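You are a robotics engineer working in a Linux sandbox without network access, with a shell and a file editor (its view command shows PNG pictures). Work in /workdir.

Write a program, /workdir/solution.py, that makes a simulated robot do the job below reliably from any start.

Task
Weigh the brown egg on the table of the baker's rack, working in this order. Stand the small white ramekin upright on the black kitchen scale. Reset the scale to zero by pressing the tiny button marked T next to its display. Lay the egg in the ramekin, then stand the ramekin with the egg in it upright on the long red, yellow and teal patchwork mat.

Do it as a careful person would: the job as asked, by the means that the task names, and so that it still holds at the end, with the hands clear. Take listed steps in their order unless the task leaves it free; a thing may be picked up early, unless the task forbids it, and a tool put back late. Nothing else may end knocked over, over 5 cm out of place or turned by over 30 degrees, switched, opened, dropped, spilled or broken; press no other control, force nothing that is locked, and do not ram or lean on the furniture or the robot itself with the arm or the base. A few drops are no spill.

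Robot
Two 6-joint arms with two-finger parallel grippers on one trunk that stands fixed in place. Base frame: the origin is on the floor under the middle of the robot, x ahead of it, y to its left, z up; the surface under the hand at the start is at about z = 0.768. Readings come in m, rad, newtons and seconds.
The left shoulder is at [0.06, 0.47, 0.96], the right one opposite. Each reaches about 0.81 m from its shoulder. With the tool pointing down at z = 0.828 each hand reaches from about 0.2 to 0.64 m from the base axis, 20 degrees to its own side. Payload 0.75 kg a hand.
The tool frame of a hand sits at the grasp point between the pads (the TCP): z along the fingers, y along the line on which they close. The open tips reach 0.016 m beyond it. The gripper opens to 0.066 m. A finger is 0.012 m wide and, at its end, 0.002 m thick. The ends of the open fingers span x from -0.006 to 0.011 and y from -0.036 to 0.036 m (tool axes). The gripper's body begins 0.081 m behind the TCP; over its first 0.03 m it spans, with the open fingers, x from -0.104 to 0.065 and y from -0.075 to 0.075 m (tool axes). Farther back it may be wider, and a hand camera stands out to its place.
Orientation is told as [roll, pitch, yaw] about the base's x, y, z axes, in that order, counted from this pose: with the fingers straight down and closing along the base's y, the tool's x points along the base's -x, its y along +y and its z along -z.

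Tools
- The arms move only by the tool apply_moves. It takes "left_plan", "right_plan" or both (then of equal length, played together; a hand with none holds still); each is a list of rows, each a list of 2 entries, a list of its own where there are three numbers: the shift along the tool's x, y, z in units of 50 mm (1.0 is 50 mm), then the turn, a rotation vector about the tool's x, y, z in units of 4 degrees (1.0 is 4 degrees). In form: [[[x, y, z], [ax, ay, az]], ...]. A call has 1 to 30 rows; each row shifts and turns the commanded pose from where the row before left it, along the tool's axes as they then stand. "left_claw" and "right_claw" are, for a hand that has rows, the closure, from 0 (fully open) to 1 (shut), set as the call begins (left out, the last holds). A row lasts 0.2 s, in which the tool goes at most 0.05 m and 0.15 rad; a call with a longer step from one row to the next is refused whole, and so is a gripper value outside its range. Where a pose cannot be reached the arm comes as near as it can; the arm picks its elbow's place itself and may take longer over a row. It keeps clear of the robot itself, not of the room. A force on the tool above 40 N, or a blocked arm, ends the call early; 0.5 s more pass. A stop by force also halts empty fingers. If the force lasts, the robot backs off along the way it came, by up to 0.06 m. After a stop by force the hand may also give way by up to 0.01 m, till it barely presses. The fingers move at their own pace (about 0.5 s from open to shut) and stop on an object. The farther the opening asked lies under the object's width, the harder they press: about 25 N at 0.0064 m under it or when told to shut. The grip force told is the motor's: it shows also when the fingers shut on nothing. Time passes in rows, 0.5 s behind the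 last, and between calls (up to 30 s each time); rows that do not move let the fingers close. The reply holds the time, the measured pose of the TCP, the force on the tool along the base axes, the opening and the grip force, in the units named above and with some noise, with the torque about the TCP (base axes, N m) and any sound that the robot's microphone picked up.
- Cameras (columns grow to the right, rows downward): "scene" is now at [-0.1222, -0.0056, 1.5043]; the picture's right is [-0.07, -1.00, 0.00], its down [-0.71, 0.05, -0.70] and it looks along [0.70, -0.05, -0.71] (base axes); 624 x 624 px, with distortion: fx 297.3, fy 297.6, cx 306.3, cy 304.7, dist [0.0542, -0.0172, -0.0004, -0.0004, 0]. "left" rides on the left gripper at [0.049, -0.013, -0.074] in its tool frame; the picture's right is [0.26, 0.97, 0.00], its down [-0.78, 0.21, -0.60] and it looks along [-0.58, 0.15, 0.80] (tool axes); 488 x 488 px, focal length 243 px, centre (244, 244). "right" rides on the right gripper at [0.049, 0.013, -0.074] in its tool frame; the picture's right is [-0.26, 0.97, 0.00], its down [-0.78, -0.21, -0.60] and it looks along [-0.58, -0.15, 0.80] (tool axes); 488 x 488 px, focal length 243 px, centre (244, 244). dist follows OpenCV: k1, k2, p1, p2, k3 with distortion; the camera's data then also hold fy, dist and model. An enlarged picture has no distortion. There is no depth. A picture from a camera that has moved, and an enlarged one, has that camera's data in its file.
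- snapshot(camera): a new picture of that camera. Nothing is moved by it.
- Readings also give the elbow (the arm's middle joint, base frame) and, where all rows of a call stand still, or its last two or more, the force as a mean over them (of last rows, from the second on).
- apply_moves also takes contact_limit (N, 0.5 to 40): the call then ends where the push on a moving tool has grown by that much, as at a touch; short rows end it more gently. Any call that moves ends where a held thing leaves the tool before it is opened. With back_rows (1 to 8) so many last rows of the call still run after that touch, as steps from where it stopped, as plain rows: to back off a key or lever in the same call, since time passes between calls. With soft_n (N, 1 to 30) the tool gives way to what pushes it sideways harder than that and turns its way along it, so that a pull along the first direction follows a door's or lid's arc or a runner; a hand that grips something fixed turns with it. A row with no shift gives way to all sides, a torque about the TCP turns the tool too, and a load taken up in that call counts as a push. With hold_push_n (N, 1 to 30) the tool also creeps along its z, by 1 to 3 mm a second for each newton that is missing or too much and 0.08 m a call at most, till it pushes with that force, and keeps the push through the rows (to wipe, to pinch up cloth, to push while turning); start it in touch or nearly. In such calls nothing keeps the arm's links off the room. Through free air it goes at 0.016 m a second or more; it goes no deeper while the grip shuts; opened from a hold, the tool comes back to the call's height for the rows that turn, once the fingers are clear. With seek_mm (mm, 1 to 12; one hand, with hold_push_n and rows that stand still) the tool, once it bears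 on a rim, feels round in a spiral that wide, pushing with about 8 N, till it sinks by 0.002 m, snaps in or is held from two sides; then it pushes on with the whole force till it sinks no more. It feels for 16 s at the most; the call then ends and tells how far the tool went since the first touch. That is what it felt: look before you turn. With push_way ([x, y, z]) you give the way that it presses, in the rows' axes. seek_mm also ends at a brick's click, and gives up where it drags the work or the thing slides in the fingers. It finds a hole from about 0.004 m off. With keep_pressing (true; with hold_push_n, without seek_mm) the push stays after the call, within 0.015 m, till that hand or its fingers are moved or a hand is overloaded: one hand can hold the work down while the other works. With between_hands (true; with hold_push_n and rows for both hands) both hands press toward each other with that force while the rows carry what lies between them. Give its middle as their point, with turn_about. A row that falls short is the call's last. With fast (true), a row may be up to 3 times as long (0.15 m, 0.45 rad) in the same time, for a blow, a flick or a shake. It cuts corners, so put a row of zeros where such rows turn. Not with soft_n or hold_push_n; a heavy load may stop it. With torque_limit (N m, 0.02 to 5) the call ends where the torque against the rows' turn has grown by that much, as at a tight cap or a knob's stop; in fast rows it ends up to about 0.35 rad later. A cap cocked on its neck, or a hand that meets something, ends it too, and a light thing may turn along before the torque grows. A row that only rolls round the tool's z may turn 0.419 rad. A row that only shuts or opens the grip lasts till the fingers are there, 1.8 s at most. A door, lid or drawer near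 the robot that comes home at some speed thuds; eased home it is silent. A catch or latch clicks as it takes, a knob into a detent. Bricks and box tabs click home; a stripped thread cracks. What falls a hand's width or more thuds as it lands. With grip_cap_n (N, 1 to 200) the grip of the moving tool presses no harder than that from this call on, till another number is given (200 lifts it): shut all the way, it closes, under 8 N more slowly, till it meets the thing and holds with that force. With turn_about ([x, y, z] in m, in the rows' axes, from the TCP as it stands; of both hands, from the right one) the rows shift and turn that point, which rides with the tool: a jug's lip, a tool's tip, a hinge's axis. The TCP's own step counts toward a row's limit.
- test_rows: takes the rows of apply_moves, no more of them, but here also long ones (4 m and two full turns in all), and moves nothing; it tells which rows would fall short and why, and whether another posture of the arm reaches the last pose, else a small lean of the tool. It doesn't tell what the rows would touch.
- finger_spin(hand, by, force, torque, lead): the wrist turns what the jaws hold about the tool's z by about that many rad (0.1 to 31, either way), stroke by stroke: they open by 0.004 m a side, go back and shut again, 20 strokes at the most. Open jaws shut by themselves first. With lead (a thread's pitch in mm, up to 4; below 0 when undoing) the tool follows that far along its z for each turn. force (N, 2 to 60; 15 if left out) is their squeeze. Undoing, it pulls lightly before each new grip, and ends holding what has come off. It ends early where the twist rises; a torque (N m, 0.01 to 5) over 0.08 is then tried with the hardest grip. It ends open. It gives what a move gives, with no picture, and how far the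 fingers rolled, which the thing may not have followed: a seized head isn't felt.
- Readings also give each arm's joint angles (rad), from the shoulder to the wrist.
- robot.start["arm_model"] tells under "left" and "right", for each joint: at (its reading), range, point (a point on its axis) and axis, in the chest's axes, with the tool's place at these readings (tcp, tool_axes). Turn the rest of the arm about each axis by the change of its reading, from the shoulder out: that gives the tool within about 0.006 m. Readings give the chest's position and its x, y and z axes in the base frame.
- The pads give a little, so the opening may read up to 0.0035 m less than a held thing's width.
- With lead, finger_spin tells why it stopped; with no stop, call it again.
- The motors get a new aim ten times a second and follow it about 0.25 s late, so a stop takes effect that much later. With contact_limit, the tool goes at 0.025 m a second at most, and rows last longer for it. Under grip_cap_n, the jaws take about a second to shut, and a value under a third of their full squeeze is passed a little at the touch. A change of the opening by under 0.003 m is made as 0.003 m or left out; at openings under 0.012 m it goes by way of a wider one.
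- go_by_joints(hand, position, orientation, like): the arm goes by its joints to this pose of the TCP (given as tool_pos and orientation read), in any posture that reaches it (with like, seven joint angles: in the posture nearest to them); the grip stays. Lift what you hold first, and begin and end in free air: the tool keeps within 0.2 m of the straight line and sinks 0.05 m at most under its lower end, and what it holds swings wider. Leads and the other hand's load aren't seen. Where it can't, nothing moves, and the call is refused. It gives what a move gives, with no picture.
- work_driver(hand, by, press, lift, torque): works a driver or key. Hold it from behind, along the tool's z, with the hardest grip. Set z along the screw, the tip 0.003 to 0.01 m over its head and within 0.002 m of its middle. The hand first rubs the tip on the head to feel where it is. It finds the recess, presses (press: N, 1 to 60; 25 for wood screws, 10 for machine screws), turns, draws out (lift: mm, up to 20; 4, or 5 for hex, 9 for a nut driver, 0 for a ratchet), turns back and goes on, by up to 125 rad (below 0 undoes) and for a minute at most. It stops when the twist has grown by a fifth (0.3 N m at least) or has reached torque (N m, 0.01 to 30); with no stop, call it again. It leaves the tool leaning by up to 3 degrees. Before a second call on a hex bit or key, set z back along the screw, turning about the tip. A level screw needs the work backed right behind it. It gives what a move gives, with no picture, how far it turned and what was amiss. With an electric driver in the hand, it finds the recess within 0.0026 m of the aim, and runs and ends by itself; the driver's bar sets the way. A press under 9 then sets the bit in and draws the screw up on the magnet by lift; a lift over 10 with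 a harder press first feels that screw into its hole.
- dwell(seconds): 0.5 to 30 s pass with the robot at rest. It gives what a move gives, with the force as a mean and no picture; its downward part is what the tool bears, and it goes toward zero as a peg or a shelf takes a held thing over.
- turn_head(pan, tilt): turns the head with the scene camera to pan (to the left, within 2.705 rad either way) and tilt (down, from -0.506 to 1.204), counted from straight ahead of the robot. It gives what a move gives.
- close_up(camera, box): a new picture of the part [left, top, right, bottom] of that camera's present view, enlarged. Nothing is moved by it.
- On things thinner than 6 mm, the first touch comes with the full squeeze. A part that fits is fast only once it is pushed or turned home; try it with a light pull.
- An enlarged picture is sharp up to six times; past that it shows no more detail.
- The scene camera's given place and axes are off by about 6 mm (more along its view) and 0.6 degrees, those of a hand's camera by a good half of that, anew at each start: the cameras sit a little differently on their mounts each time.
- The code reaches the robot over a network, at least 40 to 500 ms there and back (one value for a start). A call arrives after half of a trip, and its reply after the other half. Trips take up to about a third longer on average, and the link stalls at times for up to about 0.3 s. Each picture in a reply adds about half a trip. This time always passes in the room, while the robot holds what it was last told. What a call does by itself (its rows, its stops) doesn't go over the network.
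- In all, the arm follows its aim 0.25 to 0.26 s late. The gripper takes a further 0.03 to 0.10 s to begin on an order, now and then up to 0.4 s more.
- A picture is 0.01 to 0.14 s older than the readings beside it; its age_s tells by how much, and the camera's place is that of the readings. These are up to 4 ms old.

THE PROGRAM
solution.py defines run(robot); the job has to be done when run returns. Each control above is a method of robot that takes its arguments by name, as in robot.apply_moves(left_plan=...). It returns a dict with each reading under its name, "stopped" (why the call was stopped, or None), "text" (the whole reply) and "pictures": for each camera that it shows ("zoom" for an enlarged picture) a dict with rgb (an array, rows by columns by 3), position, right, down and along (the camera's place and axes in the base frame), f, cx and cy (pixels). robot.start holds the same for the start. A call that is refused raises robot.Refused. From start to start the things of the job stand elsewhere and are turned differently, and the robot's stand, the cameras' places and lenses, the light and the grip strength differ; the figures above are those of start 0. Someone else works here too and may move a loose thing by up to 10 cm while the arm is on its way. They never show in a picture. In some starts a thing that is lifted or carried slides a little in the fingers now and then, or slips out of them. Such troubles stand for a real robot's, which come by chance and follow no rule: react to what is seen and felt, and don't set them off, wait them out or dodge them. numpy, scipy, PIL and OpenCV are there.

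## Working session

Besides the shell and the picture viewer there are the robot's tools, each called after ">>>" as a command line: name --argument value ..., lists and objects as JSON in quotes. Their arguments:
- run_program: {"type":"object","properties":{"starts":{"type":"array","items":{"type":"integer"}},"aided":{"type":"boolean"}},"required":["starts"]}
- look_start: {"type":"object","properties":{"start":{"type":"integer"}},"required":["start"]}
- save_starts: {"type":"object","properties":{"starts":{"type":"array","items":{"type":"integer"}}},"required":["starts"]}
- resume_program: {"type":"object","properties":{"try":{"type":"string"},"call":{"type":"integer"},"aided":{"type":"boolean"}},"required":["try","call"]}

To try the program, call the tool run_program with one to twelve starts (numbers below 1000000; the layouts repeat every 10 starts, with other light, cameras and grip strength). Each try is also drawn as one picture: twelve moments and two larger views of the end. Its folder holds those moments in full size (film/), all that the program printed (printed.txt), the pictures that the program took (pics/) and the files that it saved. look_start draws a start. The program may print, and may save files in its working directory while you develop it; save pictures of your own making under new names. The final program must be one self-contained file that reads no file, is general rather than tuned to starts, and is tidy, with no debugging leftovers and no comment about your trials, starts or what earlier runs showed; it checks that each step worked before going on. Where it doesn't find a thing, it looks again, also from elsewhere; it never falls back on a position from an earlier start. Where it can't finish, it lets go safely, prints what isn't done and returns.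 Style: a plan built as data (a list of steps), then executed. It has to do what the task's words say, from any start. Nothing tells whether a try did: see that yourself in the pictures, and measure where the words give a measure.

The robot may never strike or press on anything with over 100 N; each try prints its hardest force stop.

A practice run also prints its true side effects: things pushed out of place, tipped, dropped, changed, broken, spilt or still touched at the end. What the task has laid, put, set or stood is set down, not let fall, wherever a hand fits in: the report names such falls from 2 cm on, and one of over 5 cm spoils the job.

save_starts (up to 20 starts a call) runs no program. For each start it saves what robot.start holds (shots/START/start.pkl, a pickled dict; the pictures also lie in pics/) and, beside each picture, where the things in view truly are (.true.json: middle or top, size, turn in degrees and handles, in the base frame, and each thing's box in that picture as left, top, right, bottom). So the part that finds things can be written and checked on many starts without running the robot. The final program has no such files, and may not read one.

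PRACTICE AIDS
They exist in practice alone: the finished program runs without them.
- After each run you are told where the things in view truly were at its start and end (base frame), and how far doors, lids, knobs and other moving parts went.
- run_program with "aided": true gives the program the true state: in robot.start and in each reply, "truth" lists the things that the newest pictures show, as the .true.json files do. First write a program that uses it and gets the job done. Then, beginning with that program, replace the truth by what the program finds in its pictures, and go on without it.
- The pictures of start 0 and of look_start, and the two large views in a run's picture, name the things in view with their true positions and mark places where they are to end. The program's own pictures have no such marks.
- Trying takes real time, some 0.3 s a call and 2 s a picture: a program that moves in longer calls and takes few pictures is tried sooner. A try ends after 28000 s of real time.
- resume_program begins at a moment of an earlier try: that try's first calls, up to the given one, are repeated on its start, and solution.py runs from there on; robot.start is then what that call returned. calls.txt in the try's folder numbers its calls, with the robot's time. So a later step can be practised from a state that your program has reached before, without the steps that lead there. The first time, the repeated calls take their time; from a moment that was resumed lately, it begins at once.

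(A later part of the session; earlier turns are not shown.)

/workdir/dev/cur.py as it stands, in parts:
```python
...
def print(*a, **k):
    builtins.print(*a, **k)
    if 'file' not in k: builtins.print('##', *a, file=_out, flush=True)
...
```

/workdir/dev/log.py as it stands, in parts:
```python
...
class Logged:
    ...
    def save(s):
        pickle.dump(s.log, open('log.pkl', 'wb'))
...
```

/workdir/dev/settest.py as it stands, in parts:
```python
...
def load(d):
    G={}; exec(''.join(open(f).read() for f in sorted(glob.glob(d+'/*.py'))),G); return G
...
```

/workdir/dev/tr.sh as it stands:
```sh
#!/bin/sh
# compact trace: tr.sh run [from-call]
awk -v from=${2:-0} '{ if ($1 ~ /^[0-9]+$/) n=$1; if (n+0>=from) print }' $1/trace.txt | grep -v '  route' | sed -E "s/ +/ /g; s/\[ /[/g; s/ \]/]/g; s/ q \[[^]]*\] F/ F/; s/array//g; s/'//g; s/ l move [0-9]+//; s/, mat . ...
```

```bash
cd /workdir && cat > dev/truth.py <<'EOF'
import sys,pickle
L=pickle.load(open(sys.argv[1]+'/log.pkl','rb')); a,b=int(sys.argv[2]),int(sys.argv[3])
for i in range(a,min(b+1,len(L))):
    r=L[i][2]; t=[(t['name'][:3],t['centre'],t['yaw'],t['tilt']) for t in r.get('truth',[]) if t['name'] in('ramekin','hen egg')]
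    extra=[f'{k}: {v}' for k,v in r.items() if 'sound' in k or 'heard' in k or (k=='stopped' and v)]
    if (t and r.get('pictures')) or extra: print(i,L[i][0],t if r.get('pictures') else '',*extra)
EOF
dev/tr.sh runs/012_start9 43 170 | head -52; python3 dev/truth.py runs/012_start9 43 90
```

```text
44 [645.8 102.2 848.6] miss [-0.2 0.2 1.4] F [-4.5, 4.2, 0.5] w 0.0661
45 look 0.1s [egg [692.8 93.8 791.2] y-81 t0] e [-0.2 0.3 0.2 2.8 0.3 2.2] [5.9 -3.3 0.3] 
 choose 0.9s az -6 tilt 55 q [-0.65, 1.37, 0.56, 0.93, 0.53, -1.28]
46 [687.9 94.3 822.1] miss [0. 0.3 1.] F [1.8, -1.0, -1.6] w 0.0661
47 look 0.1s [egg [694. 95.1 791.2] y-81 t1] e [-0.3 0.3 0. 3.2 1. 2.9] [4.3 -3.2 0.3] 
48 [689.1 95.7 797.1] miss [0. -0.2 -0.1] F [13.3, -10.8, -4.6] w 0.0661
49 look 0.1s [] e [-0.3 0.3 0. 3.2 1. 2.9] [4.3 -3.2 0.3] 
50 grip (0, 10) 0.056 8.2
51 [688.5 95.3 809.7] miss [-1.5 1.3 -5.8] F [4.6, -4.5, -4.6] w 0.056
52 [688.5 95.3 809.7] miss [0.2 -1.1 2.] F [7.1, -6.7, -2.5] w 0.0556
53 look 0.1s [] e [-0.3 0.3 0. 3.2 1. 2.9] [4.3 -3.2 0.3] (([0.6, 0.4, 7.1]), np.float64(-6.3))
 choose 0.3s az 18 tilt 54 q [-1.01, 1.21, 0.9, 1.05, 1.06, -1.96]
54 [507. 55.9 807.8] miss [-2.2 1.3 -1.8] F [-3.9, 4.6, -1.6] w 0.0556
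55 [507. 55.9 793.8] miss [0.6 -1.5 5.9] F [-1.9, 5.5, 0.3] w 0.0556
56 [507.6 54.4 799.6] miss [0. 0. 0.] F [5.6, -9.9, -4.7] w 0.0655
57 [507.6 54.4 829.6] miss [0.3 -0.9 2.2] F [4.6, -8.7, -2.1] w 0.0655
 choose 0.7s az -57 tilt 35 q [-0.67, 0.95, 1.23, -0.53, 0.39, 0.66]
58 [493.8 86. 864.8] miss [0.9 0.9 1.1] F [-3.3, 2.8, -1.8] w 0.0655
59 look 0.1s [egg [514.2 56. 791.2] y-78 t0] e [-0.4 0.2 0. 2.6 1.3 2.5] [3.7 -2.9 0.6] 
 choose 0.9s az -78 tilt 45 q [-0.56, 1.01, 1.21, -1.14, 0.57, 1.58]
60 [513.2 60.8 824.] miss [0.3 -0.2 1.] F [-4.1, 2.3, -1.5] w 0.0655
61 look 0.1s [egg [514.7 55.7 791.2] y-78 t0] e [-0.3 0.2 0.1 2.7 1.6 2.4] [3.1 -2.1 0.9] 
62 [513.6 60.5 799.] miss [0.7 -1.1 0.8] F [5.7, -4.1, -3.5] w 0.0655
63 look 0.1s [egg [514.7 55.6 791.2] y-78 t0] e [-0.3 0.2 0.1 2.5 1.6 2.4] [3.1 -1.9 1.] 
64 grip (0, 10) 0.0407 10.3
65 [513.3 60.3 813.] miss [-0.4 0. -0.4] F [1.3, 0.0, -3.0] w 0.0407
66 look 0.0s [egg [515.1 55.2 805.4] y-76 t5] e [-0.3 0.2 0.1 2.5 1.6 2.4] [3.1 -1.9 1.] (([0.1, 0.1, 8.7]), np.float64(-6.6))
 choose 0.0s az -28 tilt 0 q [-0.48, 1.03, 0.84, -0.04, 1.24, -0.04]
67 [547.4 211.2 863.7] miss [1.6 0.7 0.7] F [11.6, -5.5, 0.7] w 0.0405
68 look 0.1s [egg [552.1 210.5 855.] y-22 t48, ramekin [545.9 211.6 788.1] y0 t0] e [-0.4 0.2 0. 2.7 0.4 2.3] [3. -1.5 -0.2] (([0.6, 0.1, 7.9]), np.float64(-6.4))
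69 [546.4 211.2 854.] miss [-0. -0.6 -1.4] F [4.4, -1.9, -2.5] w 0.0405
70 [546.4 211.2 854.] miss [-1.2 0.8 -2.7] F [-10.4, 4.6, -4.2] w 0.0405
71 [546.4 211.2 854.] miss [-0.3 0.1 1.2] F [-13.9, 6.9, -3.5] w 0.0405
72 look 0.1s [egg [545.1 211.8 847.3] y-24 t52, ramekin [546.2 211.3 788.1] y0 t0] e [-0.4 0.2 0. 2.7 0.3 2.] [2.8 -1.4 -0.3] (([0.9, -0.1, 7.8]), np.float64(-5.9))
73 [547. 210.9 831.9] miss [-0.7 0.4 -1.3] F [3.6, -2.8, -1.0] w 0.0405
74 look 0.1s [egg [544.7 211.4 822.5] y-31 t51, ramekin [547.1 210.4 788.] y-0 t0] e [-0.4 0.3 0.2 2.6 -0.1 1.8] [2.2 -1.5 1.5] (([1.1, -0.5, 7.6]), np.float64(-6.0))
75 [545.9 211.3 830.1] miss [1. -1.5 5.1] F [18.0, -9.8, 5.0] w 0.0463
76 [545.9 211.3 860.1] miss [-0.2 1.2 -1.4] F [-4.5, 2.7, -3.1] w 0.0464
77 [250. 330. 990.] miss [0.2 0.7 -0.1] F [-1.3, -0.8, 1.6] w 0.0464
81 survey 4.8s [scale [439.2 212.6 787.9] y0 t0, ramekin none, egg none
87 survey 7.6s [scale [437.6 214.2 788.] y-0 t0, ramekin none, egg none
93 survey 5.5s [scale [437.6 214.2 788.] y-0 t0, ramekin none, egg none
99 survey 5.2s [scale [437.6 214.2 788.] y-0 t0, ramekin none, egg none
100 [330. 250. 930.] miss [-1.2 0.4 -3.2] F [-0.5, -0.1, -3.5] w 0.047
 filled True [0.24, 0.07]
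102 [250. 330. 990.] miss [0. 0.6 1.5] F [-3.3, 2.3, 0.9] w 0.047
## Next: stand the ramekin on the scale
 choose 0.6s az 26 tilt 5 q [-0.0, 0.41, 2.02, 0.02, 0.62, -0.54]
103 [390.1 471.4 886.9] miss [0.9 1.2 -3.2] F [7.5, -0.1, -0.9] w 0.047
104 look 0.1s [] e [-0.4 0.3 0.2 2.6 -0.1 1.8] [2.2 -1.5 1.5] 
## Trouble: the ramekin isnt where it was
105 [250. 330. 990.] miss [0.1 1.3 0.7] F [-4.7, 4.0, -4.4] w 0.047
45 snapshot [('ram', [0.542, 0.208, 0.805], 35.0, 0), ('hen', [0.69, 0.09, 0.791], -98.0, 0)]
47 snapshot [('ram', [0.542, 0.208, 0.805], 35.0, 0), ('hen', [0.69, 0.09, 0.791], -98.0, 0)]
49 snapshot [('ram', [0.542, 0.208, 0.805], 35.0, 0), ('hen', [0.69, 0.09, 0.791], -98.0, 0)]
53 snapshot [('ram', [0.542, 0.208, 0.805], 35.0, 0), ('hen', [0.691, 0.088, 0.806], -99.0, 2)]
59 snapshot [('ram', [0.542, 0.208, 0.805], 35.0, 0), ('hen', [0.515, 0.05, 0.789], -82.0, 25)]
61 snapshot [('ram', [0.542, 0.208, 0.805], 35.0, 0), ('hen', [0.515, 0.05, 0.789], -82.0, 25)]
63 snapshot [('ram', [0.542, 0.208, 0.805], 35.0, 0), ('hen', [0.515, 0.05, 0.789], -82.0, 25)]
66 snapshot [('ram', [0.542, 0.208, 0.805], 35.0, 0), ('hen', [0.515, 0.05, 0.804], -83.0, 24)]
68 snapshot [('ram', [0.542, 0.208, 0.805], 35.0, 0), ('hen', [0.55, 0.206, 0.853], -39.0, 64)]
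72 snapshot [('ram', [0.542, 0.208, 0.805], 35.0, 0), ('hen', [0.543, 0.207, 0.845], -40.0, 66)]
74 snapshot [('ram', [0.544, 0.207, 0.805], 35.0, 0), ('hen', [0.544, 0.208, 0.821], -38.0, 62)]
78 close_up [('ram', [0.246, 0.33, 0.959], 36.0, 0), ('hen', [0.247, 0.33, 0.972], -37.0, 58)]
79 close_up [('ram', [0.246, 0.33, 0.959], 36.0, 0), ('hen', [0.247, 0.33, 0.972], -37.0, 58)]
80 close_up [('ram', [0.246, 0.33, 0.959], 36.0, 0), ('hen', [0.247, 0.33, 0.972], -37.0, 58)]
81 close_up [('ram', [0.246, 0.33, 0.959], 36.0, 0), ('hen', [0.247, 0.33, 0.972], -37.0, 58)]
83 snapshot [('ram', [0.246, 0.33, 0.958], 36.0, 1), ('hen', [0.248, 0.33, 0.972], -37.0, 58)]
84 close_up [('ram', [0.246, 0.33, 0.958], 36.0, 1), ('hen', [0.248, 0.33, 0.972], -37.0, 58)]
85 close_up [('ram', [0.246, 0.33, 0.958], 36.0, 1), ('hen', [0.248, 0.33, 0.972], -37.0, 58)]
86 close_up [('ram', [0.246, 0.33, 0.958], 36.0, 1), ('hen', [0.248, 0.33, 0.972], -37.0, 58)]
87 close_up [('ram', [0.246, 0.33, 0.958], 36.0, 1), ('hen', [0.248, 0.33, 0.972], -37.0, 58)]
89 snapshot [('ram', [0.247, 0.33, 0.958], 36.0, 1), ('hen', [0.248, 0.33, 0.972], -37.0, 58)]
90 close_up [('ram', [0.247, 0.33, 0.958], 36.0, 1), ('hen', [0.248, 0.33, 0.972], -37.0, 58)]
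```

```bash
cd /workdir && dev/tr.sh runs/012_start6 15 170 | head -22; python3 dev/truth.py runs/012_start6 15 30; echo; dev/tr.sh runs/012_start4 44 150 | grep -v "^[0-9]* \[" | head -42;  python3 dev/truth.py runs/012_start4 44 96 | cut -c1-120; ls runs/012_start6/pics | grep zoom.png | head -8;  ls runs/012_start4/pics | grep zoom.png | sed -n 16,22p
```

```text
15 [354.4 -6.2 827.1] miss [-0.4 -0.7 0.5] F [-2.8, 2.9, -2.8] w 0.0319
16 [354.4 -6.2 803.1] miss [1.2 0.2 1.2] F [2.0, -2.9, -1.2] w 0.0319
17 grip (0, 200) 0.0065 32.7
18 [355.6 -6. 818.4] miss [-0.2 -0.2 0.4] F [-0.2, 0.0, -1.8] w 0.0065
19 look 0.1s [ramekin [382.4 9.1 784.3] y0 t0] e [-0.1 0.1 0. 0.6 -0.8 0.1] [-2.2 -2.6 -1.2] (([8.6, 29.2, 33.3]), np.float64(18.3))
## Trouble: the left arm stopped: stopped in row 8 (left hand): the held thing left the tool; the commanded pose is now the measured one
21 grip (0, 200) 0.0 26.1
22 [425. 71.1 836.1] miss [0. -0.1 0.1] F [-0.8, -0.1, -0.9] w 0.0149
23 [425. 71.1 866.1] miss [-0.3 -0.2 -3.9] F [0.4, -0.2, -2.3] w 0.0149
24 [250. 330. 990.] miss [0.6 -0.4 0.4] F [1.0, -1.6, 3.5] w 0.0149
 filled False [0.03, 0.01]
28 survey 2.0s [scale [388.3 158.8 788.] y-0 t0, ramekin [438.3 50. 770.] y0 t0, egg [657.4 4.4 791.2] y-147 t0
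## Next: stand the ramekin on the scale
 choose 0.6s az -48 tilt 15 q [-0.89, 0.95, 1.11, 0.01, 0.84, -0.07]
29 [405.1 39. 876.1] miss [-0.7 0.1 -0.8] F [-1.0, 1.9, -1.5] w 0.0655
30 look 0.2s [] e [-0.1 0.1 0. 0.6 -0.8 0.1] [-2.2 -2.6 -1.2] 
## Trouble: the ramekin isnt where it was
31 [250. 330. 990.] miss [0.4 -0.1 0.3] F [-3.1, 3.1, -1.5] w 0.0655
 filled False [0.03, 0.01]
35 survey 1.7s [scale [388.3 158.8 788.] y-0 t0, ramekin [438.3 50. 770.] y0 t0, egg [657.4 4.4 791.2] y-147 t0
## Next: stand the ramekin on the scale
 choose 0.5s az -48 tilt 15 q [-0.89, 0.95, 1.11, 0.01, 0.84, -0.07]
19 snapshot [('ram', [0.379, 0.011, 0.802], 93.0, 0), ('hen', [0.653, 0.009, 0.791], -153.0, 0)]
20 apply_moves  stopped: stopped in row 8 (left hand): the held thing left the tool; the commanded pose is now the measured one
26 close_up [('ram', [0.427, 0.052, 0.798], 91.0, 19), ('hen', [0.653, 0.009, 0.791], -153.0, 0)]
27 close_up [('ram', [0.427, 0.052, 0.798], 91.0, 19), ('hen', [0.653, 0.009, 0.791], -153.0, 0)]
28 close_up [('ram', [0.427, 0.052, 0.798], 91.0, 19), ('hen', [0.653, 0.009, 0.791], -153.0, 0)]
30 snapshot [('ram', [0.427, 0.052, 0.798], 91.0, 19), ('hen', [0.653, 0.009, 0.791], -153.0, 0)]

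45 survey 2.6s [scale [455.5 203.8 788.] y0 t0, ramekin [567.4 203.4 788.] y0 t0, egg [628.8 36.8 791.2] y-166 t0
46 zero? True
## Next: lay the egg in the ramekin
 choose 1.2s az -68 tilt 45 q [-0.53, 1.26, 0.69, -0.78, 0.66, 1.15]
49 look 0.1s [egg [625. 41. 791.3] y-155 t0] e [-0.1 0.3 0.1 1.1 0.3 -0.2] [26.2 -10.4 -1.3] 
 choose 0.8s az -65 tilt 45 q [-0.54, 1.2, 0.81, -0.81, 0.58, 1.15]
51 look 0.0s [egg [625.1 40.1 791.3] y-153 t0] e [0. 0.3 0.1 0.7 0.4 0.1] [26.3 -9.6 -1.2] 
53 look 0.0s [egg [625.1 40.7 791.2] y-154 t1] e [0. 0.1 0. 1.3 0.6 0.6] [26.1 -10.1 -1.5] 
54 grip (0, 10) 0.0547 8.5
57 look 0.0s [egg [623.5 42.2 802.1] y-155 t4] e [0. 0.1 0. 1.3 0.6 0.6] [26.1 -10.1 -1.5] (([5.2, -0.6, 9.4]), np.float64(-2.2))
 choose 0.4s az -121 tilt 29 q [-0.63, 1.09, 0.89, -0.59, 1.1, 1.74]
 choose 0.6s az -29 tilt 5 q [-0.8, 1.11, 0.78, 0.0, 1.16, -0.31]
63 look 0.1s [ramekin [569.6 201.5 788.] y0 t0, egg [487.5 51.1 791.3] y138 t0] e [0.2 0.3 0.1 1.6 0.6 -0.6] [25.6 -10.8 -2.4] 
 choose 0.9s az -42 tilt 5 q [-0.8, 1.1, 0.8, -0.02, 1.14, -0.05]
65 look 0.1s [egg [486.9 51.1 791.3] y137 t0] e [0.3 0.2 0.1 1.4 0.7 -0.3] [26.5 -10.7 -2.2] 
67 look 0.1s [egg [485.9 51.6 791.3] y137 t0] e [0.3 0.1 0.1 1.1 1.3 -0.1] [27.8 -11.3 -2.] 
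68 grip (0, 10) 0.0407 8.3
70 look 0.1s [egg [486.2 51.7 802.] y136 t11] e [0.3 0.1 0.1 1.1 1.3 -0.1] [27.8 -11.3 -2.] (([3.3, -0.2, 11.1]), np.float64(-5.0))
 choose 0.1s az 2 tilt 40 q [-0.65, 0.75, 1.53, 1.0, 0.47, -1.52]
72 look 0.2s [egg [567.3 200.5 858.] y-179 t46, ramekin [566.9 202.3 787.9] y0 t0] e [0.2 0.3 0.3 -0.2 1.3 -0.4] [30.1 -12.2 1.9] (([3. , -0.2, 11.6])
75 look 0.2s [egg [566.1 202. 848.5] y179 t42, ramekin [566.6 202.3 787.9] y0 t0] e [0.2 0.4 0.4 -0.4 1.3 -0.1] [30.7 -12.4 3.4] (([3.1, -0.3, 10.9]),
77 look 0.1s [egg [566.6 200.9 827.4] y180 t30, ramekin [567.2 202.1 787.9] y-0 t0] e [0.2 0.4 0.4 0. 0.9 -0.] [29.9 -12.2 2.7] (([2.5, -0.4, 9.9]), n
 filled True [0.18, 0.04]
83 survey 1.6s [scale [455.6 203.8 788.] y0 t0, ramekin [567. 203.6 788.] y-0 t0, egg [567. 203.6 820.] y180 t30
84 zero? False
## Next: stand the ramekin with the egg on the mat
 choose 1.7s az -8 tilt 30 q [-0.64, 0.78, 1.4, 0.5, 0.51, -0.88]
86 look 0.1s [ramekin [567.3 202.3 788.] y0 t0] e [0.3 0.4 0.4 0.4 0.9 -0.1] [29.6 -11.9 2.2] 
 choose 1.7s az -8 tilt 30 q [-0.64, 0.78, 1.4, 0.49, 0.52, -0.87]
88 look 0.1s [ramekin [568.5 202. 788.] y0 t0] e [0.3 0.4 0.5 0.6 0.6 -0.1] [28.9 -11.8 2.] 
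91 grip (0, 200) 0.0097 30.1
93 look 0.0s [ramekin [566.8 201.5 800.7] y-0 t1] e [0.3 0.4 0.5 0.6 0.6 -0.1] [28.9 -11.8 2.] (([19.9, 30.3, 39.6]), np.float64(29.9))
95 look 0.1s [ramekin [500.1 -67.5 791.4] y-58 t0] e [0.3 0.4 0.5 0.6 0.6 -0.1] [28.9 -11.8 2.] (([19.6, 30.3, 39.4]), np.float64(29.7))
 filled False [0.14, 0.04]
105 survey 3.7s [scale [455.5 203.8 788.] y0 t0, ramekin [498. -74.9 775.] y-0 t0, egg [498.3 -77.5 807.] y158 t0
## Next: lay the egg in the ramekin
## Trouble: there is no way to take the egg
 filled False [0.14, 0.04]
110 survey 1.8s [scale [455.5 203.8 788.] y0 t0, ramekin [498. -74.9 775.] y-0 t0, egg [498.3 -77.5 807.] y158 t0
## Next: lay the egg in the ramekin
## Trouble: there is no way to take the egg
 filled False [0.14, 0.04]
44 close_up [('ram', [0.543, 0.209, 0.805], 41.0, 0), ('hen', [0.601, 0.046, 0.791], -169.0, 0)]
45 close_up [('ram', [0.543, 0.209, 0.805], 41.0, 0), ('hen', [0.601, 0.046, 0.791], -169.0, 0)]
46 close_up [('ram', [0.543, 0.209, 0.805], 41.0, 0), ('hen', [0.601, 0.046, 0.791], -169.0, 0)]
49 snapshot [('ram', [0.543, 0.209, 0.805], 41.0, 0), ('hen', [0.601, 0.046, 0.791], -169.0, 0)]
51 snapshot [('ram', [0.543, 0.209, 0.805], 41.0, 0), ('hen', [0.601, 0.046, 0.791], -169.0, 0)]
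53 snapshot [('ram', [0.543, 0.209, 0.805], 41.0, 0), ('hen', [0.601, 0.046, 0.791], -169.0, 0)]
57 snapshot [('ram', [0.543, 0.209, 0.805], 41.0, 0), ('hen', [0.599, 0.047, 0.802], -169.0, 1)]
63 snapshot [('ram', [0.543, 0.209, 0.805], 41.0, 0), ('hen', [0.459, 0.057, 0.789], 132.0, 25)]
65 snapshot [('ram', [0.543, 0.209, 0.805], 41.0, 0), ('hen', [0.459, 0.057, 0.789], 132.0, 25)]
67 snapshot [('ram', [0.543, 0.209, 0.805], 41.0, 0), ('hen', [0.459, 0.057, 0.789], 132.0, 25)]
70 snapshot [('ram', [0.543, 0.209, 0.805], 41.0, 0), ('hen', [0.459, 0.057, 0.801], 132.0, 24)]
72 snapshot [('ram', [0.543, 0.209, 0.805], 41.0, 0), ('hen', [0.544, 0.207, 0.858], 175.0, 55)]
75 snapshot [('ram', [0.543, 0.209, 0.805], 41.0, 0), ('hen', [0.543, 0.209, 0.848], 173.0, 56)]
77 snapshot [('ram', [0.543, 0.209, 0.805], 41.0, 0), ('hen', [0.544, 0.208, 0.826], 173.0, 56)]
81 close_up [('ram', [0.543, 0.209, 0.805], 41.0, 0), ('hen', [0.543, 0.21, 0.821], 177.0, 60)]
82 close_up [('ram', [0.543, 0.209, 0.805], 41.0, 0), ('hen', [0.543, 0.21, 0.821], 177.0, 60)]
83 close_up [('ram', [0.543, 0.209, 0.805], 41.0, 0), ('hen', [0.543, 0.21, 0.821], 177.0, 60)]
84 close_up [('ram', [0.543, 0.209, 0.805], 41.0, 0), ('hen', [0.543, 0.21, 0.821], 177.0, 60)]
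86 snapshot [('ram', [0.543, 0.209, 0.805], 41.0, 0), ('hen', [0.543, 0.21, 0.821], 177.0, 60)]
88 snapshot [('ram', [0.543, 0.209, 0.805], 41.0, 0), ('hen', [0.543, 0.21, 0.821], 177.0, 60)]
93 snapshot [('ram', [0.541, 0.208, 0.819], 42.0, 0), ('hen', [0.541, 0.209, 0.833], 179.0, 52)]
95 snapshot [('ram', [0.472, -0.06, 0.81], -17.0, 1), ('hen', [0.473, -0.059, 0.825], 121.0, 52)]
005_zoom.png
009_zoom.png
010_zoom.png
011_zoom.png
032_zoom.png
033_zoom.png
034_zoom.png
041_zoom.png
125_zoom.png
126_zoom.png
127_zoom.png
131_zoom.png
132_zoom.png
133_zoom.png
136_zoom.png
```

```bash
cd /workdir && python3 - <<'EOF'
import pickle,numpy as np,cv2
from PIL import Image
def pic(run,i):
    L=pickle.load(open(f'runs/{run}/log.pkl','rb')); return [cv2.resize(list(L[k][2]['pictures'].values())[0]['rgb'],(480,480),interpolation=cv2.INTER_AREA) for k in i]
a=pic('012_start6',(27,28,30)); b=pic('012_start4',(83,104,65))
Image.fromarray(np.vstack([np.hstack(a),np.hstack(b)])).save('m0.png')
EOF
```

```text
(no output)
```

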